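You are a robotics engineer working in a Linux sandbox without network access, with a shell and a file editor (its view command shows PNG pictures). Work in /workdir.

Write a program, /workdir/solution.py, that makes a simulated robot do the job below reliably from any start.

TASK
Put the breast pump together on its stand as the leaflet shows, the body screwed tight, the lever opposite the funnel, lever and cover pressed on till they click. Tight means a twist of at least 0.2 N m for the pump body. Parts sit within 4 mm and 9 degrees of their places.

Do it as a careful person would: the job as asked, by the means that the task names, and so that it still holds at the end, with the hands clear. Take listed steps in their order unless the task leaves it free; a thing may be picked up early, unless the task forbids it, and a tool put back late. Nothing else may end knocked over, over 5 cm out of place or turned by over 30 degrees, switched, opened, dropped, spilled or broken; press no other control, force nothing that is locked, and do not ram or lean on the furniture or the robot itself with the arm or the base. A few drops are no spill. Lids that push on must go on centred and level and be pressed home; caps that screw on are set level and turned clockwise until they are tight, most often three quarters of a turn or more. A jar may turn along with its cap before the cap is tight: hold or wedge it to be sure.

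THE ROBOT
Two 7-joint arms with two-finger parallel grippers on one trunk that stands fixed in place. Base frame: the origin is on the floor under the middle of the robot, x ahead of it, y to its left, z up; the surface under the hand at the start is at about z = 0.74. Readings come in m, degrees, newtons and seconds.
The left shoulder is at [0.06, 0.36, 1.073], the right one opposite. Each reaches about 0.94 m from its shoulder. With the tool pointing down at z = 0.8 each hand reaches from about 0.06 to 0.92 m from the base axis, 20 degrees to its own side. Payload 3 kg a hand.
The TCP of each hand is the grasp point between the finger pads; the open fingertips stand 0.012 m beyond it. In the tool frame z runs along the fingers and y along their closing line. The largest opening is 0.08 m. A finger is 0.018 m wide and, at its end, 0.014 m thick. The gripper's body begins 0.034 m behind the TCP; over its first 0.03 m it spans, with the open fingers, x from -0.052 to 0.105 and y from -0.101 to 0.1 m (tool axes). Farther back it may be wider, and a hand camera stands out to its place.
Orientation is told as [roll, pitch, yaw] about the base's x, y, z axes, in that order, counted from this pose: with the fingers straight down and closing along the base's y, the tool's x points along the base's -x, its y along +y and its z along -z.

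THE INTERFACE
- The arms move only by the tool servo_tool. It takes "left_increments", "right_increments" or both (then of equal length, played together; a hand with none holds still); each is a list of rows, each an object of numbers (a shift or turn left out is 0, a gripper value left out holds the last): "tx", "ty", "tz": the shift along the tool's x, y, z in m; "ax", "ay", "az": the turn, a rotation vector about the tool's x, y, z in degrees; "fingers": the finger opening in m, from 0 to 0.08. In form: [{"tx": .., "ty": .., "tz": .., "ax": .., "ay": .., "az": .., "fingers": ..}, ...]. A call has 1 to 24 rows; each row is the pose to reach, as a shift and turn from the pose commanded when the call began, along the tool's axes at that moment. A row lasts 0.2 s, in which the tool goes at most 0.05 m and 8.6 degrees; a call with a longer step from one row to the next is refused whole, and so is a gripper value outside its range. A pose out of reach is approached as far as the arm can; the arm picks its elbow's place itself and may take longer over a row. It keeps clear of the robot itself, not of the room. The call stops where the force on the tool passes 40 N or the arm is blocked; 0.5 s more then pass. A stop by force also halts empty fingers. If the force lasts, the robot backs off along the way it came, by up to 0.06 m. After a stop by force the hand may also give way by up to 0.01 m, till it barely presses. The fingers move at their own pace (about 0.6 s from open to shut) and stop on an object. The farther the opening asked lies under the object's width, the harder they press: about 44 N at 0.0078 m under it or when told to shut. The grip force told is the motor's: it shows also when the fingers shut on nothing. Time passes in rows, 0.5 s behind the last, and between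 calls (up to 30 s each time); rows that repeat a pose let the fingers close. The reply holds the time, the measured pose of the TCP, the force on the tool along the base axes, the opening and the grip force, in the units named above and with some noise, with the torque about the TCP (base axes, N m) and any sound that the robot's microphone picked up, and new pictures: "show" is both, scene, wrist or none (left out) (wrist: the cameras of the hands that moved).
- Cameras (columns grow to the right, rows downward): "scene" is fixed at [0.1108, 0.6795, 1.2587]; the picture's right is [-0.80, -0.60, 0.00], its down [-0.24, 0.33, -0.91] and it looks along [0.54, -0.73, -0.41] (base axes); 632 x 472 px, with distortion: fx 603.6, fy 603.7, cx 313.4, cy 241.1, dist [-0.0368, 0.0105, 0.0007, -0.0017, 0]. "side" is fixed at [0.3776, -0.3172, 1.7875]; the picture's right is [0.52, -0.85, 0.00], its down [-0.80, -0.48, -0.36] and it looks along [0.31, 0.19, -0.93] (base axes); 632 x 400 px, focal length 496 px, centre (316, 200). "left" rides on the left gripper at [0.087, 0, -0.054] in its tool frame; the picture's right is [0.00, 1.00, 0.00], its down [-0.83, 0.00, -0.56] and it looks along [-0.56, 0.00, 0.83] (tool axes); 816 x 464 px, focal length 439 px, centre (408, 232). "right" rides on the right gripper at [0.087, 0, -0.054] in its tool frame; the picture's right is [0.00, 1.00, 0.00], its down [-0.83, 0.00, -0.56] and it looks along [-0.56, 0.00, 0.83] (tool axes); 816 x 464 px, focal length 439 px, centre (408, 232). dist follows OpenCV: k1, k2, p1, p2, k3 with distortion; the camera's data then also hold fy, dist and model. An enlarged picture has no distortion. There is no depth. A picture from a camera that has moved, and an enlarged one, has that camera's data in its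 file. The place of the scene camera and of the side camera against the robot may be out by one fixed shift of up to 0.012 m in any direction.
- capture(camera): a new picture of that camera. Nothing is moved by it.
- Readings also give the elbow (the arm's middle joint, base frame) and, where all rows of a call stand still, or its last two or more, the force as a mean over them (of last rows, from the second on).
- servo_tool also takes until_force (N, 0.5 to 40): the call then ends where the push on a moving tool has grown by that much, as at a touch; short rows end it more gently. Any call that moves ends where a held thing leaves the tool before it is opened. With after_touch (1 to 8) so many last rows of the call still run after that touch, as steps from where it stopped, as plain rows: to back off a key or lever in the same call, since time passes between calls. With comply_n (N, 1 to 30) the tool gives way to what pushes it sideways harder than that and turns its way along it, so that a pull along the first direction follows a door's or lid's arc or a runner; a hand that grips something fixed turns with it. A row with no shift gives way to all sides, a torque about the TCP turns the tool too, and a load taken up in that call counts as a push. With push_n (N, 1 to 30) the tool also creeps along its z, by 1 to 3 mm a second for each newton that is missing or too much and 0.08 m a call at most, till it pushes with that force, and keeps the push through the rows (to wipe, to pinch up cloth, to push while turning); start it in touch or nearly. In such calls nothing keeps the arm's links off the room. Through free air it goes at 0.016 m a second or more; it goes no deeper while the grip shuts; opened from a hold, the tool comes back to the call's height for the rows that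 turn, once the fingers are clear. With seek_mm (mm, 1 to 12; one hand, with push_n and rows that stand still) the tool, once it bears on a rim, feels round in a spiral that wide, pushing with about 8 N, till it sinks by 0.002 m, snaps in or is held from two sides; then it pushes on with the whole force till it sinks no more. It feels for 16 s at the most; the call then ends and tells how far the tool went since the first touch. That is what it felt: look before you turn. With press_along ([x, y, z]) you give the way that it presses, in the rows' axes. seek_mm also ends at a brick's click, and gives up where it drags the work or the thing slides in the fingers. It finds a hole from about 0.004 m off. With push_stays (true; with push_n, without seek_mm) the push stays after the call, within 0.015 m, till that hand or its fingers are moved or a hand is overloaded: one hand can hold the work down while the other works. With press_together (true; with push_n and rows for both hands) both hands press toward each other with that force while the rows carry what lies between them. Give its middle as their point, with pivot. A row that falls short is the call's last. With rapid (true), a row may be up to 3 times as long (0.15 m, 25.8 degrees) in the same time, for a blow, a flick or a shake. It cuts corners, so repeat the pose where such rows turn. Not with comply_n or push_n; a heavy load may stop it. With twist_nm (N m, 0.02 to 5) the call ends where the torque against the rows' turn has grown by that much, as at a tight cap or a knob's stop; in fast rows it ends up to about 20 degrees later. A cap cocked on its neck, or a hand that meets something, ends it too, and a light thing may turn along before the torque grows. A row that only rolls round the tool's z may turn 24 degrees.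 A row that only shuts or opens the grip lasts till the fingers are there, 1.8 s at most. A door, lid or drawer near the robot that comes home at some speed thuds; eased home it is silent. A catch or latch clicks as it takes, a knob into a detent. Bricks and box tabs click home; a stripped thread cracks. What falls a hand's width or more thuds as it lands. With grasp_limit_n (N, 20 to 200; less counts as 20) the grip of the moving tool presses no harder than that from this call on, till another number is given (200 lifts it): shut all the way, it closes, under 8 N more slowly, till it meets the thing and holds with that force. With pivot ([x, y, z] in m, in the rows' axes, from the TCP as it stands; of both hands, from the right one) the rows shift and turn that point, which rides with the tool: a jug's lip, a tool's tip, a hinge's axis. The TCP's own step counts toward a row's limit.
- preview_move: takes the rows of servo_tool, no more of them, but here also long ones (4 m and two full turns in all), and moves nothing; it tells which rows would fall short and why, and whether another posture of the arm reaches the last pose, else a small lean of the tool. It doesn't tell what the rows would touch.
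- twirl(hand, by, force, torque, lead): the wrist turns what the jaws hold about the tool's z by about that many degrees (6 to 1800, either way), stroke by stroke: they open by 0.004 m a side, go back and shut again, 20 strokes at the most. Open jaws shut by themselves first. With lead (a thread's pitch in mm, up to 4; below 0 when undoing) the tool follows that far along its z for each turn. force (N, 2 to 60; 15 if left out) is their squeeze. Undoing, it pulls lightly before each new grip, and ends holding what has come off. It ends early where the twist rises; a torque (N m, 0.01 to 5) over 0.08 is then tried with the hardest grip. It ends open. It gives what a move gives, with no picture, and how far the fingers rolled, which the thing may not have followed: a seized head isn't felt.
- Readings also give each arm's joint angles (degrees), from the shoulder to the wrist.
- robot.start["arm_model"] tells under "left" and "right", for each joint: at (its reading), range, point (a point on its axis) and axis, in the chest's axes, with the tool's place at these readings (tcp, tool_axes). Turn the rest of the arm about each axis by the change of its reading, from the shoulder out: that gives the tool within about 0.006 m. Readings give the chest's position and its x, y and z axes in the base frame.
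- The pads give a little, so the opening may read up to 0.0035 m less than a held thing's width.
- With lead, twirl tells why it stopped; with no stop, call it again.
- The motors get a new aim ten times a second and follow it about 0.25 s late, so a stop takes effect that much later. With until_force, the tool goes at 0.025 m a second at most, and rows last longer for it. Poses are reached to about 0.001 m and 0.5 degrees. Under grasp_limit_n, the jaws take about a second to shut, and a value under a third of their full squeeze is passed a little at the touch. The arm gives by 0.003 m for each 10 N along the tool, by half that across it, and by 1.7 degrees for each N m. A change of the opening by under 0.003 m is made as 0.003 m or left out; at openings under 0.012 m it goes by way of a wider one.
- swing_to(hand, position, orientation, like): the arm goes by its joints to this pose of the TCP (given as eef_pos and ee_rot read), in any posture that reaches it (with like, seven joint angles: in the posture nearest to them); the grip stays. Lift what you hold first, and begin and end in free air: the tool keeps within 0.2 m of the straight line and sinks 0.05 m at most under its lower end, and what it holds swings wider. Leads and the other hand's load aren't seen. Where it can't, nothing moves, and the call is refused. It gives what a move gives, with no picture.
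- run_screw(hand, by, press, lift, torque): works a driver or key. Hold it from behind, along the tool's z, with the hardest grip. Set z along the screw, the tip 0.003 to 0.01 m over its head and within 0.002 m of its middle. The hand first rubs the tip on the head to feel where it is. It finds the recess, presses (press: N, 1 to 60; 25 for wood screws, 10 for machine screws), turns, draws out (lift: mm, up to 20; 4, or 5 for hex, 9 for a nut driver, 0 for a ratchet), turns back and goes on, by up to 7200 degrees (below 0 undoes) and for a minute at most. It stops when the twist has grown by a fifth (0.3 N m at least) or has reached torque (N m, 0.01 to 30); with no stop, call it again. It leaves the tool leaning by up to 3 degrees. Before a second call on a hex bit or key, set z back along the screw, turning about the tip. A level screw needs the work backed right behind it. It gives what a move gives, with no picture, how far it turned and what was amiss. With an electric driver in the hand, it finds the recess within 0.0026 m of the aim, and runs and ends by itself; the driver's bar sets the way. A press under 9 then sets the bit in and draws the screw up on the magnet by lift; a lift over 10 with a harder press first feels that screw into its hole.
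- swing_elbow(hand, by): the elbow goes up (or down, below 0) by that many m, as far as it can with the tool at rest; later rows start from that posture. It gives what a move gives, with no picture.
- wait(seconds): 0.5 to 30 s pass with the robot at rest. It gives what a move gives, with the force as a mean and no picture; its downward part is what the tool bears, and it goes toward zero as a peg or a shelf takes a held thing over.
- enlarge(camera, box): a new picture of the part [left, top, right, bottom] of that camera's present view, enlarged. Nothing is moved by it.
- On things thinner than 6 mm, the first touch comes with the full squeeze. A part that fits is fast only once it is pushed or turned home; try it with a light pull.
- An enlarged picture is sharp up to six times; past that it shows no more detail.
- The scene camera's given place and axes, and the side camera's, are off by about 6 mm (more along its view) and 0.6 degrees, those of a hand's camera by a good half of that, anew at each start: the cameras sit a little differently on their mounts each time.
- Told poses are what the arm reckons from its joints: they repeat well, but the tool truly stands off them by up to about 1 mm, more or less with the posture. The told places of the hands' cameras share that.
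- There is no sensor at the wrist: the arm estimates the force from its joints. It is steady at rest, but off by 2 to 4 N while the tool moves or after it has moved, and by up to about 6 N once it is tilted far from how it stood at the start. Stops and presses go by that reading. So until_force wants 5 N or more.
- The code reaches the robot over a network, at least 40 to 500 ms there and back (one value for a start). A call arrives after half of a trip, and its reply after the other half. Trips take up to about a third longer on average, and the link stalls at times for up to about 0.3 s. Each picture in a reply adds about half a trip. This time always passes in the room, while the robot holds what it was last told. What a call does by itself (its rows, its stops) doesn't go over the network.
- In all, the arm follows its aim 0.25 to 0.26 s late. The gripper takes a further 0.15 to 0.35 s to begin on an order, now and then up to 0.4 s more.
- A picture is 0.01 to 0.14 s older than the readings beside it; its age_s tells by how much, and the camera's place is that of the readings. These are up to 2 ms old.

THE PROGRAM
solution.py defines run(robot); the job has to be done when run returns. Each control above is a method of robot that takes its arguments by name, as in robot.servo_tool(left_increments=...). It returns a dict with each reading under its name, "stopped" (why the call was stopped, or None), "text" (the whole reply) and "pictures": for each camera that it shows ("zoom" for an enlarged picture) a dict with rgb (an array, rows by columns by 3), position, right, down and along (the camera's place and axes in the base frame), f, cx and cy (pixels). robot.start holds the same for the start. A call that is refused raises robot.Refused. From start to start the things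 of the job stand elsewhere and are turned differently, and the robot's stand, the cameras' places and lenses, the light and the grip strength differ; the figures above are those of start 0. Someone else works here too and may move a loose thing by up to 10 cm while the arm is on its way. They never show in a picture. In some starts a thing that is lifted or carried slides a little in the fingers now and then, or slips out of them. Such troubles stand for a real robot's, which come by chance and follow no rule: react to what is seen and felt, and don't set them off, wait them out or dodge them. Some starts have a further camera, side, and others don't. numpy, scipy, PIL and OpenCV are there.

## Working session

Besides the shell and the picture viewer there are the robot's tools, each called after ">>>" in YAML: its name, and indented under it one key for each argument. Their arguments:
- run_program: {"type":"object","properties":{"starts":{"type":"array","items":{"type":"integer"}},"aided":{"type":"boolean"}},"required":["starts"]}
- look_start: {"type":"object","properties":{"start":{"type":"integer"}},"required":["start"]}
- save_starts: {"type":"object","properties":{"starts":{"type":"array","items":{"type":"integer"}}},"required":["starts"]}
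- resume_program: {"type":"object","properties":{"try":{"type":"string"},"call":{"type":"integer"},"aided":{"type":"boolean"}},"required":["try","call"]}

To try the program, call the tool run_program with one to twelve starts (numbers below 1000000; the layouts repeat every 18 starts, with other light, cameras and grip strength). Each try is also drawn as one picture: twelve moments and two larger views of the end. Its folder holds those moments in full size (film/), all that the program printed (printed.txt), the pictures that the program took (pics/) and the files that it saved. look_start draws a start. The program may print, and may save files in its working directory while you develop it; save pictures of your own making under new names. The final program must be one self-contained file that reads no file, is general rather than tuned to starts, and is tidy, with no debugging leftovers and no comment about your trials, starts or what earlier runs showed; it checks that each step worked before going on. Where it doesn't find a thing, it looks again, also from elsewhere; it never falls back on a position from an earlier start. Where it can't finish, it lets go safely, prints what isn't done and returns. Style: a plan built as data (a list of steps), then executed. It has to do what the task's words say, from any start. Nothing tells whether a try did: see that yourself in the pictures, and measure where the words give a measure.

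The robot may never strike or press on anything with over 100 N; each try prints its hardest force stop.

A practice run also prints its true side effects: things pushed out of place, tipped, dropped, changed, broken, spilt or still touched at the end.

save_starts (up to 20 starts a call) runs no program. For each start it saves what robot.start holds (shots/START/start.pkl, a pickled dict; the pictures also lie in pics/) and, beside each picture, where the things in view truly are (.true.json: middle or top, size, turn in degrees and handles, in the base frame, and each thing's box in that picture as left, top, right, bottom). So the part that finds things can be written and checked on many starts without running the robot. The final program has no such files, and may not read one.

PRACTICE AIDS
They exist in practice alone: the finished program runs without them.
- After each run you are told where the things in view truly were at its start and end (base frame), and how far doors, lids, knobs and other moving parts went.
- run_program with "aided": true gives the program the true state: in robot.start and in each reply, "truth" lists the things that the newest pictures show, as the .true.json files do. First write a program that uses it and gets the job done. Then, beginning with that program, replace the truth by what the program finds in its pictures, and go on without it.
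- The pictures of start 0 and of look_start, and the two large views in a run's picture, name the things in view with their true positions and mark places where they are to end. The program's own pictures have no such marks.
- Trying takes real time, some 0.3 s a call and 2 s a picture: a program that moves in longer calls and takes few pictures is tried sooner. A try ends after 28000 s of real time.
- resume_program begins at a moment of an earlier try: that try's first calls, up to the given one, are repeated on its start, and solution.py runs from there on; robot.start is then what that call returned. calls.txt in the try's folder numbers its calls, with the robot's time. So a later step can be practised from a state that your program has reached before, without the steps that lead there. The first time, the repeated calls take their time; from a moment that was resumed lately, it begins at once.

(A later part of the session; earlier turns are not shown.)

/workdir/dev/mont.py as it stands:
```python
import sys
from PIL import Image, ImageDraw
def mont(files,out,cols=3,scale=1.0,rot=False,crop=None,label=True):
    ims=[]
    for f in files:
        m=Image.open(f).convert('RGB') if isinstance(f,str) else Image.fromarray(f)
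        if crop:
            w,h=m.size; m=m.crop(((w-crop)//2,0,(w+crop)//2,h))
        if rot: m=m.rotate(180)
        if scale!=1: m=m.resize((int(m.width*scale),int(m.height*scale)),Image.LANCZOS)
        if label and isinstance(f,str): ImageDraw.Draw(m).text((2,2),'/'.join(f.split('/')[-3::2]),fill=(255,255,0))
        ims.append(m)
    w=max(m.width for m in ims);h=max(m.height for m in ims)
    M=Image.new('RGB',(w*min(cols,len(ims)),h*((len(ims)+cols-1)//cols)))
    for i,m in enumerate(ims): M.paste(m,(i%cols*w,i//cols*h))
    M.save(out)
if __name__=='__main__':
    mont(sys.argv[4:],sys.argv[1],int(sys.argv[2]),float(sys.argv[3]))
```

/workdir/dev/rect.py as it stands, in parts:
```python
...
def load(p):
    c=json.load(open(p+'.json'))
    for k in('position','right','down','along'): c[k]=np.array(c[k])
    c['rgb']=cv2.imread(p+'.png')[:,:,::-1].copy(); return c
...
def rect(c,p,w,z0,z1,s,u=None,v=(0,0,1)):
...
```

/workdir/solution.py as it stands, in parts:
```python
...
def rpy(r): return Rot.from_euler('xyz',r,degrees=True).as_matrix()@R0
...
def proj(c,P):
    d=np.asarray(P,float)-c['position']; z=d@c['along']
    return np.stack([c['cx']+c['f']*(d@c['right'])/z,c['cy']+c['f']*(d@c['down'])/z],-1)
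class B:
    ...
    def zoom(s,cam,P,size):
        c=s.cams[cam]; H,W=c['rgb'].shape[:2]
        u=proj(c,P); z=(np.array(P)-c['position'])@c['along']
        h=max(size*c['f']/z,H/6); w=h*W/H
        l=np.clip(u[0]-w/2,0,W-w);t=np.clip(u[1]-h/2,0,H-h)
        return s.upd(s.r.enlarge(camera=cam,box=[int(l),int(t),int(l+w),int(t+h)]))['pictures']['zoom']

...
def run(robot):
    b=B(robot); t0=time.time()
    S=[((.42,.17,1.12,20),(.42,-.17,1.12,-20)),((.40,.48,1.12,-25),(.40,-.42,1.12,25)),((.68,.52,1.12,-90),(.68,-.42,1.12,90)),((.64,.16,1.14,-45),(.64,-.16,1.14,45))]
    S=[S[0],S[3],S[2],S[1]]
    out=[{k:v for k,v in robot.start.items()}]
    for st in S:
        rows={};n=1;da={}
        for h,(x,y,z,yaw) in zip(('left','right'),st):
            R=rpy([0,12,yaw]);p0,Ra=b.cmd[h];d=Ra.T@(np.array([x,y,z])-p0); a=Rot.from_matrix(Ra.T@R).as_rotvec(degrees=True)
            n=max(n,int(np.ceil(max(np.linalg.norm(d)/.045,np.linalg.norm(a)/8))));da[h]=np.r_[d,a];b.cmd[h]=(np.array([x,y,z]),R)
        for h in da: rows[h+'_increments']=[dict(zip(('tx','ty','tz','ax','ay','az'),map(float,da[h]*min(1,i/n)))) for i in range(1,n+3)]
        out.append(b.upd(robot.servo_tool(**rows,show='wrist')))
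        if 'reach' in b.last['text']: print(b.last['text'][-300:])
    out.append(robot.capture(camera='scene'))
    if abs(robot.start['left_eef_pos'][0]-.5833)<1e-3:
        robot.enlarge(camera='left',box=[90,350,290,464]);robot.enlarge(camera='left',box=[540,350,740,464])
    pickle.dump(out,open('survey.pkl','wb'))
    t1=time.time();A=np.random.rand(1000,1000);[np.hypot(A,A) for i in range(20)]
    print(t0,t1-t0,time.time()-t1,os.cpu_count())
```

View /workdir/tmp/a.png

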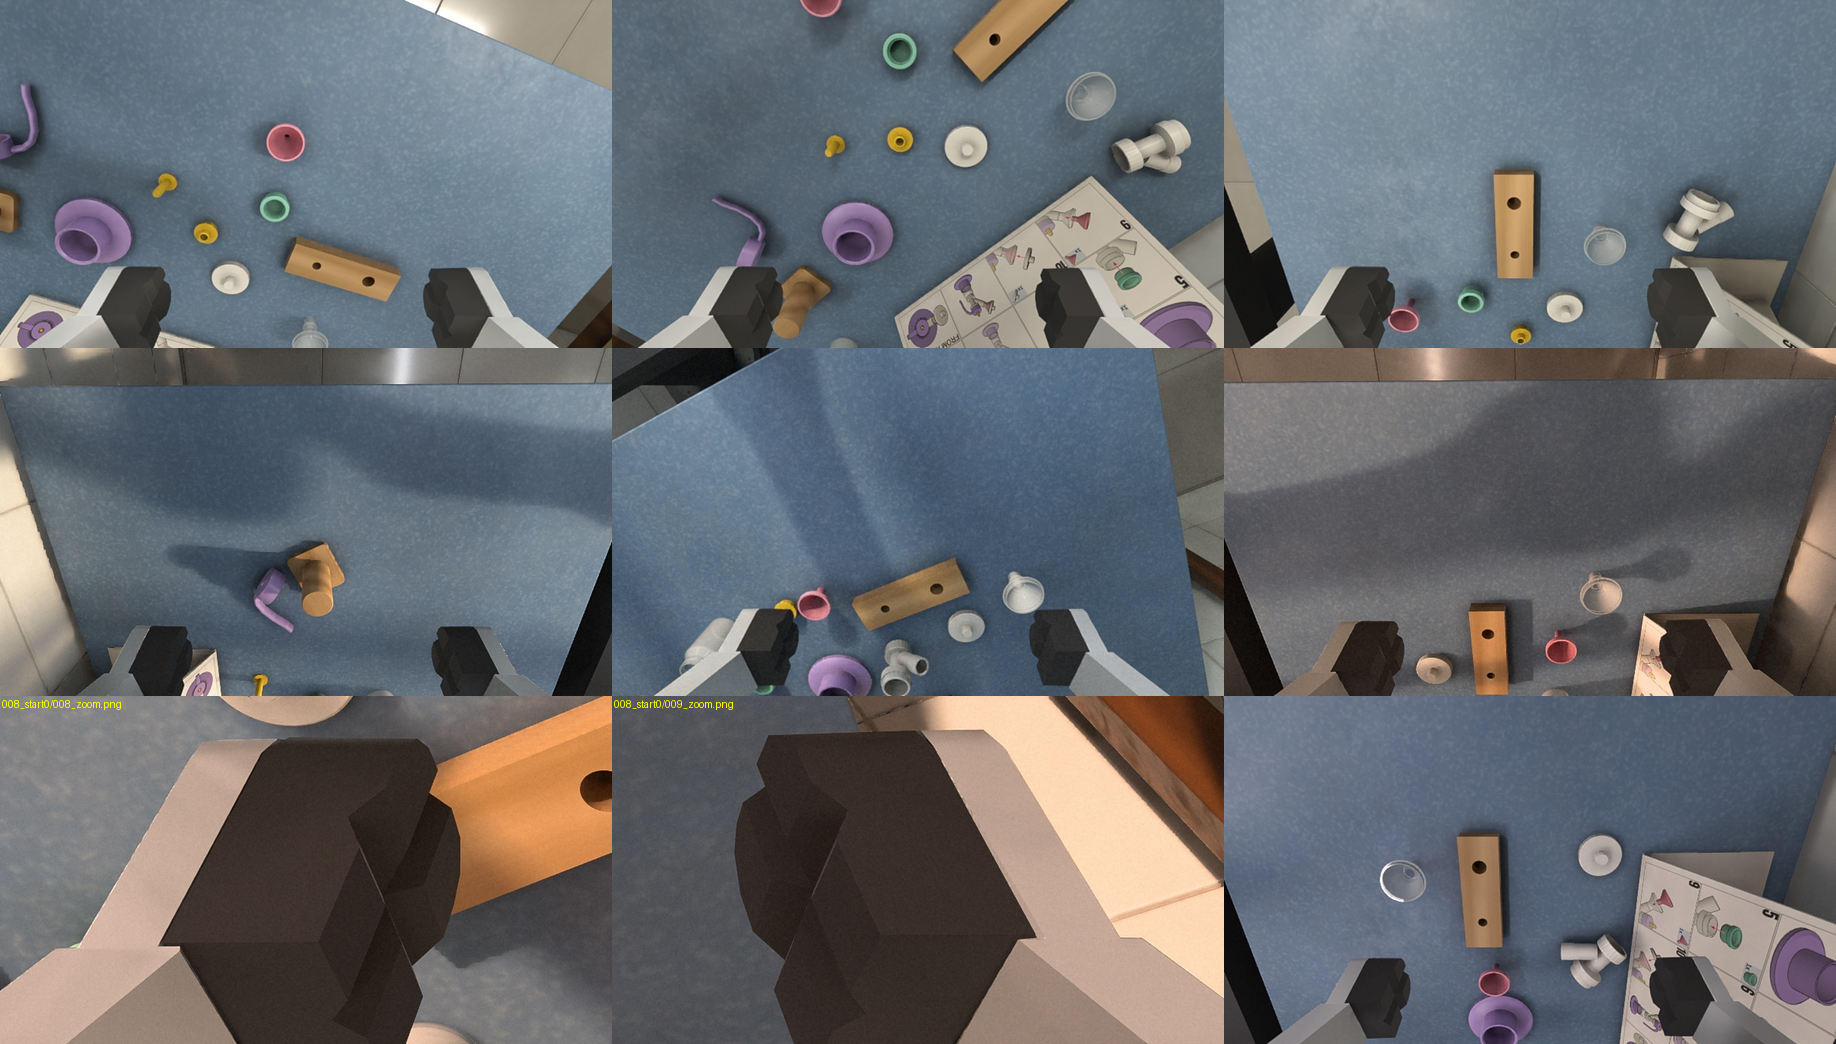

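```bash
mkdir -p /workdir/src; cd /workdir; cat > src/a_geometry.py <<'E'
"""Puts the breast pump together on its stand.

The parts are known by their shapes. Both hand cameras survey the table, and the outlines of the
shapes are fitted to the pictures. Grasps, hand-overs and arm postures are chosen by testing
candidates for reach and clearance. PLAN, at the end of the file, lists the leaflet's steps.
Lengths are in metres, except in the tables of shapes, where they are in millimetres.
"""
import itertools
from dataclasses import dataclass, field
from functools import cached_property

import cv2
import numpy as np
from scipy import ndimage
from scipy.spatial import ConvexHull, cKDTree
from scipy.spatial.transform import Rotation

MM = 1e-3
DEG = np.pi / 180
TABLE = 0.74
X, Y, Z = np.eye(3)
HANDS = ("left", "right")
OTHER = {"left": "right", "right": "left"}


# ------------------------------------------------------------------ frames

def norm(v):
    return np.linalg.norm(v, axis=-1)


def unit(v):
    return v / np.maximum(norm(v), 1e-12)[..., None]


def frame(position=(0, 0, 0), rotation=np.eye(3)):
    pose = np.eye(4)
    pose[:3, :3], pose[:3, 3] = rotation, position
    return pose


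def turn(axis, degrees, about=(0, 0, 0)):
    rotation = Rotation.from_rotvec(np.asarray(axis, float) * degrees * DEG).as_matrix()
    return frame(about - rotation @ about, rotation)


def twist(six, about=(0, 0, 0)):
    """A shift and a rotation vector (radians) about a point, as a frame."""
    return frame(six[:3]) @ turn(six[3:], 1 / DEG, about)


def inv(pose):
    return np.linalg.inv(pose)


def carry(pose, points):
    """Points moved by one pose, or by each of a stack of poses."""
    return points @ np.swapaxes(pose[..., :3, :3], -1, -2) + pose[..., None, :3, 3]


def spot(pose, point):
    return pose[..., :3, :3] @ point + pose[..., :3, 3]


def angle(a, b):
    return np.degrees(np.arccos(np.clip((unit(a) * unit(b)).sum(-1), -1, 1)))


def turn_onto(a, b, about=(0, 0, 0)):
    """The least turn that takes direction a to direction b."""
    axis = np.cross(a, b)
    if norm(axis) < 1e-9:
        axis = np.cross(a, X if abs(a[0]) < 0.9 else Y)
    return turn(unit(axis), angle(a, b), about)


def difference(start, end):
    """Shift and rotation vector (degrees) from one pose to another, in the first one's axes."""
    step = inv(start) @ end
    return step[:3, 3], Rotation.from_matrix(step[:3, :3]).as_rotvec(degrees=True)


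def bearing(direction):
    return np.degrees(np.arctan2(direction[..., 1], direction[..., 0]))


def wrap(degrees):
    return (degrees + 180) % 360 - 180


def fractions(length, step):
    count = max(1, int(round(length / step)))
    return (np.arange(count) + 0.5) / count


# ------------------------------------------------------------------ solids

class Lathe:
    """A profile of (radius, height) pairs, counter-clockwise, swept round the z axis."""

    def __init__(self, profile, place=np.eye(4), rings=True):
        self.profile = np.array(profile, float) * MM
        self.place, self.back, self.rings = place, inv(place), rings
        self.side = np.roll(self.profile, -1, 0) - self.profile
        self.normal = unit(self.side[:, ::-1] * [1, -1])

    def distance(self, points):
        local = carry(self.back, points)
        r = np.hypot(local[..., 0], local[..., 1])[..., None] - self.profile[:, 0] + 1e-9
        z = local[..., 2, None] - self.profile[:, 1]
        dr, dz = self.side.T
        along = np.clip((r * dr + z * dz) / (dr * dr + dz * dz), 0, 1)
        crossed = ((z >= 0) != (z >= dz)) & ((r * dz - z * dr) * dz < 0)
        return np.hypot(r - along * dr, z - along * dz).min(-1) * (1 - 2 * (crossed.sum(-1) % 2))

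    def surface(self, step):
        rings = []
        for start, side in zip(self.profile, self.side):
            for share in np.arange(0, 1, 1 / np.ceil(norm(side) / step)):
                r, z = start + share * side
                if r > 0:
                    a = 2 * np.pi * fractions(max(2 * np.pi * r, 8 * step), step)
                    rings.append(np.c_[r * np.cos(a), r * np.sin(a), np.full(len(a), z)])
        return carry(self.place, np.vstack(rings))

    def outline(self, eye, step, clear):
        """Points on the edges that face the eye, their tangents and their outward directions."""
        eye = spot(self.back, eye)
        found = [np.zeros((0, 9))]
        for k, (r, z) in enumerate(self.profile):
            before, after = self.normal[k - 1], self.normal[k]
            if r > 0 and self.rings:
                a = 2 * np.pi * fractions(2 * np.pi * r, step)
                out = np.c_[np.cos(a), np.sin(a), 0 * a]
                faces = [n[0] * (out @ eye - r) + n[1] * (eye[2] - z) > 0 for n in (before, after)]
                convex = before[0] * after[1] - before[1] * after[0] > 0
                sharp = before @ after < 0.6
                seen = convex & ((faces[0] != faces[1]) | (sharp & (faces[0] | clear)))
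                lift = unit(before + after)
                found.append(np.c_[r * out + z * Z, np.cross(Z, out), lift[0] * out + lift[1] * Z][seen])
            if after[0] > 0.2:
                cosine = (r - after[1] * (eye[2] - z) / after[0]) / max(np.hypot(*eye[:2]), 1e-9)
                line = (r, z) + fractions(norm(self.side[k]), step)[:, None] * self.side[k]
                for sign in (-1, 1) if abs(cosine) < 0.98 else ():
                    a = np.arctan2(eye[1], eye[0]) + sign * np.arccos(cosine)
                    plane = np.array([[np.cos(a), np.sin(a), 0], Z])
                    found.append(np.c_[line @ plane, np.tile(np.r_[self.side[k] @ plane, after @ plane], (len(line), 1))])
        found = np.vstack(found)
        axes = self.place[:3, :3].T
        return np.c_[carry(self.place, found[:, :3]), unit(found[:, 3:6] @ axes), unit(found[:, 6:] @ axes)]

    def hides(self, points, eye):
        p = carry(self.back, points)
        d = spot(self.back, eye) - p
        nr, nz = self.normal.T
        rest, slope = (self.normal * self.profile).sum(1) - nz * p[:, 2:], nz * d[:, 2:]
        dd, pd, pp = ((u[:, :2] * v[:, :2]).sum(1)[:, None] for u, v in ((d, d), (p, d), (p, p)))
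        a, b, c = nr ** 2 * dd - slope ** 2 + 1e-30, nr ** 2 * pd + rest * slope, nr ** 2 * pp - rest ** 2
        root = np.sqrt(np.maximum(b * b - a * c, 0))
        hidden = np.zeros(len(p), bool)
        for t in (np.clip((-b - root) / a, 0, 1), np.clip((-b + root) / a, 0, 1)):
            r = np.sqrt(np.maximum(pp + t * (2 * pd + t * dd), 0)) - self.profile[:, 0]
            z = p[:, 2:] + t * d[:, 2:] - self.profile[:, 1]
            along = (r * self.side[:, 0] + z * self.side[:, 1]) / (self.side ** 2).sum(1)
            hidden |= ((t > 0) & (np.abs(r * nr + z * nz) < 1e-5) & (along >= 0) & (along <= 1)).any(1)
        return hidden


class Hull:
    """The convex hull of some corners."""

    def __init__(self, corners):
        self.corners = np.array(corners, float) * MM
        hull = ConvexHull(self.corners)
        self.triangles = self.corners[hull.simplices]
        self.planes = np.unique(hull.equations.round(7), axis=0)
        self.edges = []
        for i, neighbours in enumerate(hull.neighbors):
            for k, j in enumerate(neighbours):
                normals = hull.equations[[i, j], :3]
                if i < j and normals[0] @ normals[1] < 0.999:
                    self.edges.append((self.corners[np.delete(hull.simplices[i], k)], normals))

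    def distance(self, points):
        return (points @ self.planes[:, :3].T + self.planes[:, 3]).max(-1)

    def surface(self, step):
        points = []
        for a, b, c in self.triangles:
            count = int(max(norm(a - b), norm(b - c), norm(c - a)) / step) + 1
            i, j = np.triu_indices(count + 1)
            points.append(a + np.outer(i / count, b - a) + np.outer(1 - j / count, c - a))
        points = np.vstack([self.corners] + points)
        return points[np.unique((points / step).round(), axis=0, return_index=True)[1]]

    def outline(self, eye, step, clear):
        found = [np.zeros((0, 9))]
        for (a, b), normals in self.edges:
            if clear or (normals @ (eye - a) > 0).any():
                line = a + np.outer(fractions(norm(b - a), step), b - a)
                found.append(np.c_[line, np.tile(np.r_[unit(b - a), unit(normals.sum(0))], (len(line), 1))])
        return np.vstack(found)

    def hides(self, points, eye):
        start = points @ self.planes[:, :3].T + self.planes[:, 3]
        change = self.planes[:, :3] @ eye + self.planes[:, 3] - start
        t = -start / np.where(change == 0, 1e-12, change)
        return np.where(change < 0, t, 0).max(1, initial=0) < np.where(change >= 0, t, 1).min(1, initial=1)


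def box(x, y, z):
    return list(itertools.product(x, y, z))


def band(line, thickness, width):
    """An oval rod along a line of (x, z) points."""
    line = np.array([(x, 0, z) for x, z in line], float)
    oval = np.diag([1, width / thickness, 1, 1])
    return [Lathe([(0, 0), (thickness / 2, 0), (thickness / 2, norm(b - a)), (0, norm(b - a))],
                  frame(a * MM) @ turn_onto(Z, b - a) @ oval, rings=False) for a, b in zip(line, line[1:])]


@dataclass(eq=False)
class Shape:
    pieces: list
    colour: str = ""
    round: bool = True
    clear: bool = False
    step: float = 2 * MM

    def distance(self, points):
        return np.min([piece.distance(points) for piece in self.pieces], axis=0)

    def hides(self, points, eye):
        ray, offset = unit(eye - points), self.centre - points
        closest = np.maximum((offset * ray).sum(1), 0)[:, None] * ray
        near = np.flatnonzero(norm(offset - closest) < self.radius)
        hidden = np.zeros(len(points), bool)
        for piece in self.pieces if len(near) else ():
            hidden[near] |= piece.hides(points[near], eye)
        return hidden

    def outline(self, eye, spacing=1):
        found = np.vstack([piece.outline(eye, self.step * spacing, self.clear) for piece in self.pieces])
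        if not self.clear:
            found = found[~self.hides(found[:, :3] + 0.3 * MM * found[:, 6:], eye)]
        return found[:, :3], found[:, 3:6]

    @cached_property
    def points(self):
        return np.vstack([piece.surface(2 * self.step) for piece in self.pieces])

    @cached_property
    def centre(self):
        return (self.points.min(0) + self.points.max(0)) / 2

    @cached_property
    def radius(self):
        return norm(self.points - self.centre).max() + MM

    @cached_property
    def rests(self):
        """Poses in which the shape can lie on a plane through the origin, the upright one first."""
        points = np.vstack([piece.surface(self.step / 2) for piece in self.pieces])
        middle = points.mean(0)
        planes = ConvexHull(points).equations
        downs, heights = planes[:, :3], -(planes[:, :3] @ middle + planes[:, 3])
        if self.round:
            downs = np.c_[norm(downs[:, :2]), 0 * heights, downs[:, 2]]
        downs, first = np.unique(downs.round(4), axis=0, return_index=True)
        heights, tree = heights[first], cKDTree(downs)
        lowest = [k for k, near in enumerate(tree.query_ball_point(downs, 0.12)) if near[np.argmin(heights[near])] == k]
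        rests = []
        for down in sorted(unit(downs[lowest]), key=lambda d: d[2]):
            pose = turn_onto(down, -Z)
            rests.append(frame(-np.r_[spot(pose, self.centre)[:2], carry(pose, points)[:, 2].min()]) @ pose)
        return rests


@dataclass(eq=False)
class Thing:
    shape: Shape
    pose: np.ndarray

    @property
    def centre(self):
        return spot(self.pose, self.shape.centre)

    @property
    def points(self):
        return carry(self.pose, self.shape.points)

    def distance(self, points):
        return self.shape.distance(carry(inv(self.pose), points))

    def hides(self, points, eye):
        back = inv(self.pose)
        return self.shape.hides(carry(back, points), spot(back, eye))


E
cat > src/b_shapes.py <<'E'
# ------------------------------------------------------------------ the parts

PORT = frame(np.array([52, 0, 70]) * MM) @ turn(Y, 45)
HANDLE = [(-24, 17), (-36, 15.5), (-49, 7), (-57, -9), (-61, -33), (-60.5, -57), (-63, -69.5)]

SHAPES = {
    "leaflet": Shape([Hull(box((-96, 96), (-210, 210), (0,)) + box((88, 96), (-210, 210), (265,)))],
                     "white", round=False, step=6 * MM),
    "block": Shape([Hull(box((-28, 28), (-90, 90), (0, 22)))], "wood", round=False, step=3 * MM),
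    "post": Shape([Hull(box((-34, 34), (-38, 38), (0, 12))), Lathe([(0, 12), (21, 12), (21, 92), (19.5, 94), (0, 94)])],
                  "wood", round=False, step=2.5 * MM),
    "stand": Shape([Lathe([(0, 1), (58, 1), (58, 6), (32, 10), (32, 46), (29.5, 46), (27.2, 43), (27.2, 12), (0, 12)])],
                   "purple", step=3 * MM),
    "bottle": Shape([Lathe([(0, 0), (24, 0), (26.5, 3), (26.5, 69), (25, 73), (18, 81), (18.3, 94), (16, 94),
                            (16, 80), (0, 80)])], "white"),
    "valve": Shape([Lathe([(0, 0), (14, 0), (15.2, 2), (15.2, 12), (18, 12), (18, 14), (8, 14), (8, 24), (5.7, 24),
                           (5.7, 3), (0, 3)])], "yellow", step=1.5 * MM),
    "body": Shape([Lathe([(20, 0), (23.4, 0), (23.4, 18), (21.5, 20), (13, 20), (13, 58), (25, 58), (25, 70), (22, 70),
                          (22, 80), (18.8, 80), (18.8, 63), (9, 63), (9, 16), (20, 16)]),
                   Lathe([(0, -56), (12.3, -56), (12.3, -20), (12.8, -19), (12.8, 0), (10.2, 0), (10.2, -20), (0, -20)],
                         PORT)], "white", round=False),
    "diaphragm": Shape([Lathe([(0, 0), (16.5, 0), (18.2, 2.5), (18.2, 16), (21.4, 16), (21.4, 23), (20.5, 24),
                               (16.3, 24), (14.2, 20), (14.2, 3), (0, 3)])], "green"),
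    "stem": Shape([Lathe([(0, 0), (13.4, 0), (13.4, 3), (6, 3), (6, 42), (4, 46), (0, 46)])], "yellow", step=1.5 * MM),
    "lever": Shape([Lathe([(22.8, 0), (25.5, 0), (25.5, 24), (23.5, 26), (6.5, 26), (6.5, 23), (22.5, 23)])]
                   + band(HANDLE, 8, 16), "purple", round=False),
    "funnel": Shape([Lathe([(7.4, 0), (8.5, 0), (9.8, 2), (9.8, 18), (12.4, 18), (12.4, 29), (27.8, 51), (29.8, 51),
                            (29.8, 53), (27.8, 53), (27.8, 59), (26, 59), (26, 53), (7.4, 29)])], "white", clear=True),
    "cushion": Shape([Lathe([(4.5, 0), (5.5, 0), (6.7, 2), (6.7, 15), (24.3, 39), (24.3, 44), (22, 44), (22, 40),
                             (4.5, 16)])], "pink"),
    "cover": Shape([Lathe([(28.5, 0), (31, 0), (31, 9), (30, 10), (9, 10), (9, 22), (7.5, 24), (0, 24), (0, 7),
                           (28.5, 7)])], "white"),
}

# The gripper in the tool's axes. A finger is drawn with its pad at y = 0.
PAD = Shape([Hull(box((-8.7, 8.7), (1, 10), (-5.2, 10)) + box((-6.7, 6.7), (1, 10), (12,)))], step=0.7 * MM)
FINGER = Shape([Hull(box((-9, 9), (0, 14.5), (-5.5, 10)) + box((-7, 7), (0, 14.5), (12,))),
                Hull(box((-9, 9), (8.5, 16), (-5.5,)) + box((-10.5, 10.5), (12, 26), (-21, -36)))])
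PALM = Shape([Hull(box((-18, 18), (-101, 101), (-34,)) + box((-27, 27), (-104, 104), (-80, -102))),
              Hull(box((-53, -27), (-22, 22), (-84, -44))),
              Hull(box((72,), (-14, 14), (-62,)) + box((94,), (-14, 14), (-46,)) + box((108,), (-14, 14), (-67,))
                   + box((87,), (-14, 14), (-83,))),
              Hull(box((82,), (-7, 7), (-76, -64)) + box((25,), (-7, 7), (-102, -90))),
              Lathe([(0, -150), (46, -150), (46, -100), (33, -92), (0, -92)]),
              Hull(box((-25, 25), (-90, 90), (-135, -102)))], step=4 * MM)


def fingers(tool, width, shape=FINGER):
    return [Thing(shape, tool @ turn(Z, side) @ frame(Y * width / 2)) for side in (0, 180)]


def gripper(tool, width):
    return fingers(tool, width) + [Thing(PALM, tool)]


E
cat > src/c_fit.py <<'E'
# ------------------------------------------------------------------ fitting outlines to pictures

def slack(shift, rise, lean, spin):
    """How far a pose is expected to be off: sideways and upward in mm, leaning and spinning in degrees."""
    return np.array([shift * MM, shift * MM, rise * MM, lean * DEG, lean * DEG, spin * DEG])


FIXED = slack(1e-3, 1e-3, 1e-3, 1e-3)
STANDING = slack(8, 0.4, 0.2, 15)
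LYING = slack(8, 1.5, 4, 15)
LOOSE = slack(5, 5, 8, 8)
POSTURE = slack(0.5, 0.5, 0.06, 0.06)
MOUNT = slack(4, 4, 0.5, 0.5)


@dataclass(eq=False)
class Camera:
    """Holds the correction from a camera's told pose to its true one."""
    mount: np.ndarray = field(default_factory=lambda: np.eye(4))


class View:
    def __init__(self, picture, camera, blockers=(), play=POSTURE):
        self.picture, self.camera, self.blockers, self.play = picture, camera, list(blockers), play
        self.f, self.middle = picture["f"], np.array([picture["cx"], picture["cy"]]) - 0.5
        axes = Rotation.from_matrix(np.c_[picture["right"], picture["down"], picture["along"]]).as_matrix()
        self.told = frame(picture["position"], axes)
        self.size = np.array(picture["rgb"].shape[1::-1])
        self.nudge = np.eye(4)

    @property
    def pose(self):
        return self.told @ self.camera.mount @ self.nudge

    @cached_property
    def tones(self):
        return np.log(cv2.GaussianBlur(np.asarray(self.picture["rgb"], np.float32), (0, 0), 0.7) + 120)

    def project(self, points):
        local = carry(inv(self.pose), np.atleast_2d(points))
        depth = np.maximum(local[:, 2], 1e-3)
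        return self.middle + self.f * local[:, :2] / depth[:, None], depth

    def covers(self, pixels, border=3):
        return ((pixels > border) & (pixels < self.size - 1 - border)).all(-1)


class Trace:
    """A thing's outline in one view, and the picture's edges found across it."""

    def __init__(self, thing, view, others, reach, spacing=1):
        self.thing, self.view = thing, view
        eye = view.pose[:3, 3]
        local, tangents = thing.shape.outline(spot(inv(thing.pose), eye), spacing)
        points = carry(thing.pose, local)
        pixels, depth = view.project(points)
        along = view.project(carry(thing.pose, local + tangents * 0.1 * MM))[0] - pixels
        seen = np.flatnonzero(view.covers(pixels) & (norm(along) * depth > 0.02 * MM * view.f))
        for other in view.blockers + [t for t in others if t is not thing and not t.shape.clear]:
            if len(seen):
                seen = seen[~other.hides(points[seen] + unit(eye - points[seen]) * MM, eye)]
        self.share = len(seen) / max(len(local), 1)
        self.local, self.pixels = local[seen], pixels[seen]
        self.across = unit(along[seen])[:, ::-1] * [1, -1]
        self.scale = depth[seen] / view.f
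        if len(seen):
            self.offsets, self.strength = self.edges(int(np.clip(reach / np.median(self.scale), 5, 70)))

    def edges(self, span, keep=6):
        steps = np.arange(-span - 2, span + 3)
        line = self.pixels[:, None] + steps[:, None] * self.across[:, None]
        sideways = (self.across[:, ::-1] * [1, -1] * np.clip(0.35 * MM / self.scale, 0.5, 2)[:, None])[:, None]
        tones = np.mean([cv2.remap(self.view.tones, (line + k * sideways).astype(np.float32), None, cv2.INTER_CUBIC,
                                   borderMode=cv2.BORDER_REPLICATE) for k in range(-2, 3)], axis=0)
        slope = norm(tones[:, 2:] - tones[:, :-2])
        low, mid, high = slope[:, :-2], slope[:, 1:-1], slope[:, 2:]
        floor = 3 * np.percentile(slope, 40) + 0.012 + 0.35 * ndimage.maximum_filter1d(mid, 9, axis=1)
        strength = np.where((mid > low) & (mid >= high), mid ** 3 / (mid ** 3 + floor ** 3), 0)
        offsets = steps[2:-2] + np.clip(0.5 * (high - low) / np.maximum(2 * mid - low - high, 1e-9), -0.5, 0.5)
        best = np.argsort(-strength, axis=1)[:, :keep]
        return np.take_along_axis(offsets, best, 1), np.take_along_axis(strength, best, 1)

    def misses(self, blur):
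        """The outline's points now, how far the edges lie from them, and how well each edge matches."""
        points = carry(self.thing.pose, self.local)
        pixels = self.view.project(points)[0]
        moved = ((pixels - self.pixels) * self.across).sum(1)
        miss = (self.offsets - moved[:, None]) * self.scale[:, None]
        blur = np.hypot(blur, 0.5 * self.scale)
        return points, pixels, miss, self.strength * np.exp(-0.5 * (miss / blur[:, None]) ** 2), blur

    def pull(self, blur):
        points, pixels, miss, match, blur = self.misses(blur)
        total = match.sum(1)
        slant = ((pixels - self.view.middle) * self.across).sum(1) / self.view.f
        direction = np.c_[self.across, -slant] @ self.view.pose[:3, :3].T
        return points, direction, (match * miss).sum(1) / (total + 1e-9), 0.15 * total / (total + 0.15) / blur ** 2

    def support(self):
        return self.misses(0.4 * MM)[3].max(1)


def fit(groups, views, others=(), reach=6 * MM, spacing=1, cameras=(), anchors=(), rounds=3):
    """Moves groups of things, given as (things, slack), till their outlines lie on the views' edges.

    Listed cameras have their mounts corrected too; anchors are (thing, view) pairs known to be in place.
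    Returns, for each thing, the share of its visible outline that has an edge, and the most seen of it.
    """
    owner = {thing: k for k, (things, _) in enumerate(groups) for thing in things}
    blocks = list(range(len(groups))) + list(views) + list(cameras)
    columns = {block: np.arange(6 * k, 6 * k + 6) for k, block in enumerate(blocks)}
    prior = np.concatenate([s for _, s in groups] + [v.play for v in views] + [MOUNT] * len(cameras)) ** -2.0
    gone = np.zeros(len(prior))
    scene = list(owner) + [thing for thing in others if thing not in owner]
    for view in views:
        view.nudge = np.eye(4)
    for lap in range(rounds):
        span = max(reach / 2 ** lap, 1.5 * MM)
        traces = [Trace(thing, view, scene, span, spacing) for thing in owner for view in views
                  if view.covers(view.project(thing.shape.points[::40] @ thing.pose[:3, :3].T + thing.pose[:3, 3])[0]).any()]
        traces = [t for t in traces + [Trace(thing, view, (), span) for thing, view in anchors] if len(t.local) > 5]
        for blur in np.geomspace(span / 2.5, max(span / 10, 0.2 * MM), 7):
            pivots = [things[0].centre for things, _ in groups]
            matrix, vector = np.diag(prior), -prior * gone
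            for trace in traces:
                points, direction, miss, weight = trace.pull(blur)
                eye = trace.view.pose
                by_eye = -np.c_[direction @ eye[:3, :3], np.cross(points - eye[:3, 3], direction) @ eye[:3, :3]]
                terms = {trace.view.camera: by_eye, trace.view: by_eye}
                if trace.thing in owner:
                    terms[owner[trace.thing]] = np.c_[direction, np.cross(points - pivots[owner[trace.thing]], direction)]
                used = np.concatenate([columns[block] for block in terms if block in columns])
                slopes = np.hstack([term for block, term in terms.items() if block in columns])
                matrix[np.ix_(used, used)] += slopes.T @ (slopes * weight[:, None])
                vector[used] += slopes.T @ (weight * miss)
            step = 1.4 * np.linalg.solve(matrix, vector)
            gone += step
            for thing, k in owner.items():
                thing.pose = twist(step[columns[k]], pivots[k]) @ thing.pose
            for view in views:
                view.nudge = view.nudge @ twist(step[columns[view]])
            for camera in cameras:
                camera.mount = camera.mount @ twist(step[columns[camera]])
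    result = {}
    for thing in owner:
        own = [trace for trace in traces if trace.thing is thing]
        result[thing] = (np.concatenate([t.support() for t in own]).mean(), max(t.share for t in own)) if own else (0, 0)
    return result


E
cat > dev/util.py <<'E'
import sys,glob,pickle,types,json,time
sys.path.insert(0,'/workdir/dev')
from mont import mont
import rect
def source(pat='[a-y]_*.py'): return ''.join(open(f).read() for f in sorted(glob.glob('/workdir/src/'+pat)))
open('/workdir/tmp/sol.py','w').write(source()); sys.path.insert(0,'/workdir/tmp')
import sol
from sol import *
np.set_printoptions(precision=2,suppress=True,linewidth=200)
def short(n): return n.split()[-1]
def truth(s): return {short(k):v for k,v in rect.truth(s%18).items()}
def draw(view,things,others=(),up=1,crop=None):
    im=cv2.resize(np.ascontiguousarray(view.picture['rgb']),None,fx=up,fy=up,interpolation=cv2.INTER_CUBIC)
    P=[]
    for t in things:
        tr=Trace(t,view,list(things)+list(others),2*MM)
        if not len(tr.local): continue
        for p,s in zip(tr.pixels,tr.support()):
            q=((p+.5)*up-.5).round().astype(int); im[q[1]:q[1]+2,q[0]:q[0]+2]=(0,255,0) if s>.4 else (255,0,0);P.append(q)
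    if crop and P:
        c=(np.min(P,0)+np.max(P,0))/2; h=max(np.ptp(P,axis=0).max()*1.15,40)
        im=cv2.resize(cv2.getRectSubPix(im,(int(h),int(h)),tuple(map(float,c))),(crop,crop),interpolation=cv2.INTER_AREA if h>crop else cv2.INTER_CUBIC)
    return im
def true_poses(n,t):
    sh=SHAPES[n]; c=np.array(t['centre'])
    if t['tilt']<3:
        yaw=t['yaw']+(180 if n=='body' else 90)
        T=turn(Z,yaw); p=c-spot(T,sh.centre); p[2]=t['foot_top_z'][0]; return [frame(p)@T]
    out=[]
    for r in sh.rests:
        if abs(angle(r[:3,2],Z)-t['tilt'])<8:
            for flip in ((180,) if n=='body' else (0,180)):
                T=turn(Z,t['yaw']+flip-bearing(r[:3,0]))@r; out.append(frame([c[0],c[1],TABLE])@T)
    return out
E
cat > tmp/t1.py <<'E'
from util import *
t0=time.time()
for n,s in SHAPES.items():
    if n in('leaflet','block','post'):continue
    print(n,len(s.points),np.ptp(s.points,axis=0)*1000,[(round(angle(r[:3,2],Z)),round(90-angle(r[:3,0],Z)),round(spot(r,s.centre)[2]*1000)) for r in s.rests],round(time.time()-t0,1))
names=['stand','bottle','valve','diaphragm','stem','funnel','cushion','body','lever','cover']
ims=[]
for s,f,n in [(10,f'runs/003_start10/pics/{i+1:03d}_zoom',n) for i,n in enumerate(names)]+[(10,'runs/004_start10/pics/002_zoom','body'),(10,'runs/004_start10/pics/006_zoom','lever')]:
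    best=None
    for T in true_poses(n,truth(s)[n]):
        v=View(rect.load(f),Camera(),play=FIXED); th=Thing(SHAPES[n],T); t0=time.time()
        r=fit([([th],slack(15,15,2,2))],[v],reach=20*MM,rounds=5)[th]
        if best is None or r[0]>best[0][0]: best=(r,th,v,T)
    r,th,v,T=best; print(n,r,(th.pose-T)[:3,3]*1000,round(time.time()-t0,2)); ims.append(draw(v,[th],up=2,crop=440))
mont(ims,'tmp/a.png',4)
E
export PYTHONPATH=dev; python3 tmp/t1.py
```

```text
Traceback (most recent call last):
  File "/workdir/tmp/t1.py", line 1, in <module>
    from util import *
  File "/workdir/dev/util.py", line 4, in <module>
    import rect
  File "/workdir/dev/rect.py", line 1, in <module>
    import json,glob,sys,numpy as np,cv2
ModuleNotFoundError: No module named 'cv2'
```

```bash
cd /workdir; mv tmp/t1.py dev/t1.py; rm -f tmp/a.png; python3 dev/t1.py
```

```text
stand 1109 [115.92 115.96  45.  ] [(0, 0, 22), (90, -90, 58), (123, -57, 39), (180, 0, 23)] 0.0
bottle 1345 [52.85 53.   94.  ] [(0, 0, 47), (50, -50, 48), (90, -90, 26), (108, -72, 32), (180, 0, 47)] 0.0
valve 596 [35.88 36.   24.  ] [(0, 0, 12), (59, -59, 18), (74, -74, 17), (90, -90, 18), (135, -45, 14), (180, 0, 12)] 0.1
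body 1988 [85.94 49.96 80.  ] [(0, 0, 40), (88, -14, 20), (88, -14, 20), (135, -45, 45), (180, 0, 40)] 0.1
diaphragm 607 [42.62 42.8  24.  ] [(0, 0, 12), (56, -56, 20), (77, -77, 20), (90, -90, 21), (132, -48, 23), (180, 0, 12)] 0.1
stem 363 [26.63 26.63 46.  ] [(0, 0, 23), (90, -90, 13), (101, -79, 9), (116, -64, 14), (180, 0, 23)] 0.1
lever 1045 [92.05 50.84 96.22] [(11, 11, 55), (40, -40, 12), (91, 18, 20), (91, 18, 20), (99, 63, 39), (99, 63, 39), (99, 72, 41), (99, 72, 41), (99, 78, 42), (99, 78, 42), (99, 81, 42), (106, 60, 40), (106, 60, 40), (107, 67, 42), (107, 67, 42), (108, 71, 42), (108, 71, 42), (108, 72, 43), (111, 45, 36), (111, 45, 36), (114, 54, 40), (114, 54, 40), (116, 60, 41), (116, 60, 41), (116, 63, 42), (116, 63, 42), (117, 63, 42), (127, 43, 42), (127, 43, 42), (130, 46, 43), (130, 46, 43), (131, 48, 44), (131, 48, 44), (132, 48, 44), (147, 33, 44), (154, 26, 44), (180, 0, 48)] 0.1
funnel 1038 [59.53 59.57 59.  ] [(0, 0, 30), (58, -58, 23), (68, -68, 19), (90, -90, 30), (108, -72, 36), (180, 0, 30)] 0.1
cushion 604 [48.43 48.6  44.  ] [(0, 0, 22), (65, -65, 15), (90, -90, 24), (180, 0, 22)] 0.2
cover 767 [61.94 61.97 24.  ] [(0, 0, 12), (90, -90, 31), (135, -45, 20), (148, -32, 14), (180, 0, 12)] 0.2
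stand (np.float64(0.5143448465958793), 1.0) [10.45 -3.84 -6.12] 0.04
bottle (np.float64(0.5101716364190704), 1.0) [10.29 -4.04 -5.29] 0.04
valve (np.float64(0.503932823166174), 1.0) [10.64 -7.16 -7.37] 0.04
diaphragm (np.float64(0.5989976128506901), 1.0) [ 9.9  -2.96 -5.36] 0.03
stem (np.float64(0.6465943357777337), 1.0) [ 15.35 -17.33  -8.8 ] 0.03
funnel (np.float64(0.5557451181252239), 1.0) [ 7.49  0.88 -4.29] 0.07
cushion (np.float64(0.7390420805135515), 1.0) [ 5.76  3.02 -2.95] 0.04
body (np.float64(0.6348014778849126), 1.0) [ 9.71 -1.79 -5.27] 0.06
lever (np.float64(0.5201588679880059), 1.0) [13.77 -9.87 -7.74] 0.04
cover (np.float64(0.8487988281654103), 1.0) [ 9.09 -1.09 -5.86] 0.03
body (np.float64(0.636704571042171), 0.9453681710213777) [-2.01  2.54  2.87] 0.06
lever (np.float64(0.5262978932638992), 0.9301587301587302) [-0.75  1.16  1.15] 0.05
```

View /workdir/tmp/a.png

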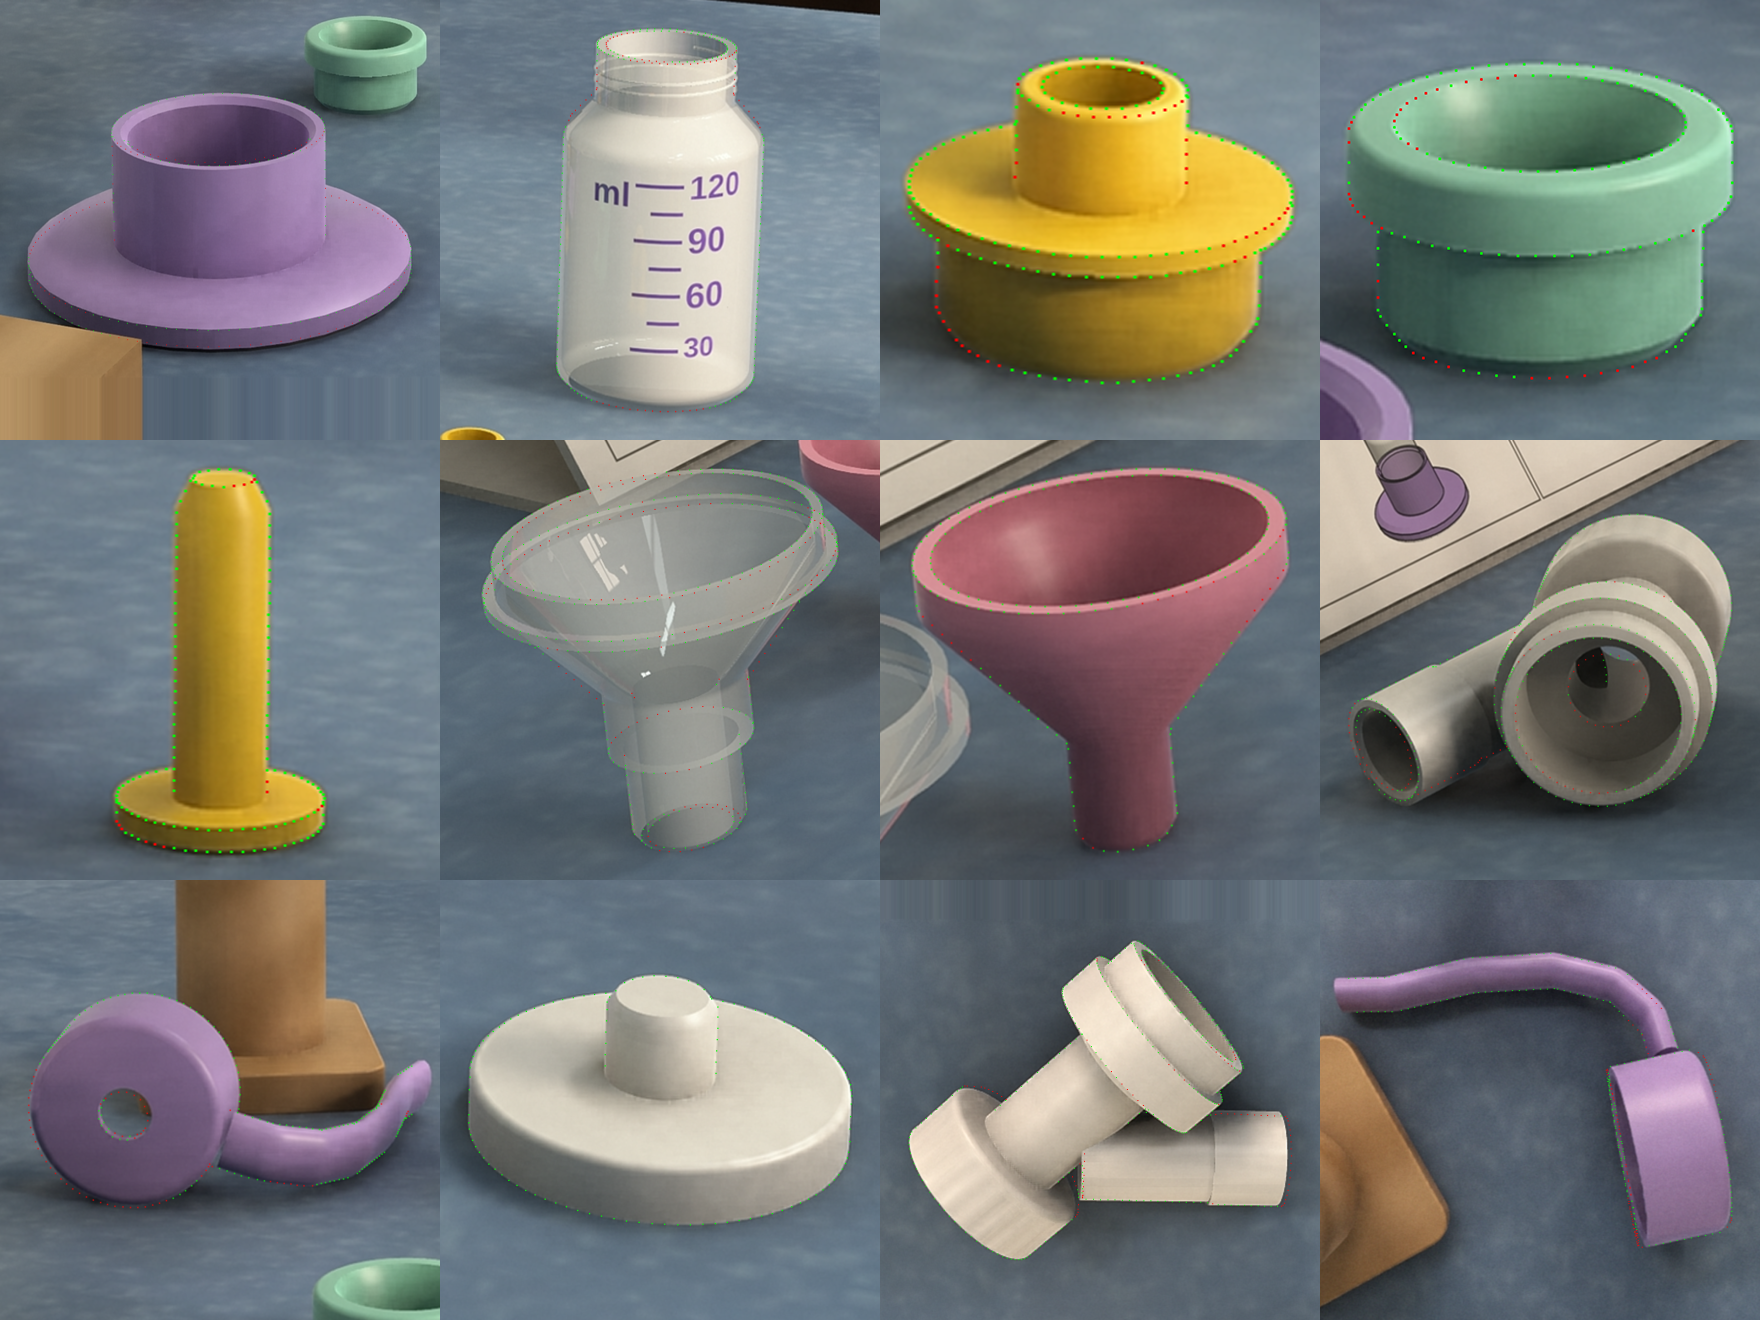

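```bash
cd /workdir; python3 - <<'E'
s=open('solution.py').read()
a=s.index('    S=[((');b=s.index('    out=[{')
s=s[:a]+"    S=[((x,y,1.15,yaw,p),(x,-y,1.15,-yaw,p)) for x,y,yaw,p in[(.40,.26,0,4),(.64,.19,75,12),(.66,.26,-15,10),(.64,.5,-90,4)]]\n"+s[b:]
s=s.replace("for h,(x,y,z,yaw) in","for h,(x,y,z,yaw,pitch) in").replace("rpy([0,12,yaw])","rpy([0,pitch,yaw])")
s=s.replace("        if 'reach' in","""        for h in('left','right'):
            for n,t in list(b.truth.items()):
                u=proj(b.cams[h],t['centre'])
                if n.split()[-1] not in('leaflet','block','post') and 30<u[0]<786 and 25<u[1]<(430 if 270<u[0]<540 else 330):
                    Z.append((len(out)-1,h,n,b.zoom(h,t['centre'],max(t['size'])*1.3)))
        if 'reach' in""").replace("t0=time.time()\n","t0=time.time();Z=[]\n")
a=s.index("    if abs(robot.start")
s=s[:a]+"""    F=[(h,robot.enlarge(camera=h,box=bx)['pictures']['zoom']) for h in('left','right') for bx in([70,330,306,464],[510,330,746,464])]
    pickle.dump(out,open('survey.pkl','wb'))
    import cv2
    for z in Z+F: z[-1]['rgb']=cv2.imencode('.jpg',z[-1]['rgb'],[cv2.IMWRITE_JPEG_QUALITY,97,cv2.IMWRITE_JPEG_SAMPLING_FACTOR,cv2.IMWRITE_JPEG_SAMPLING_FACTOR_444])[1]
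    pickle.dump((Z,F),open('zooms.pkl','wb'))
"""
open('solution.py','w').write(s); open('dev/collect.py','w').write(s)
E
```

```text
(no output)
```

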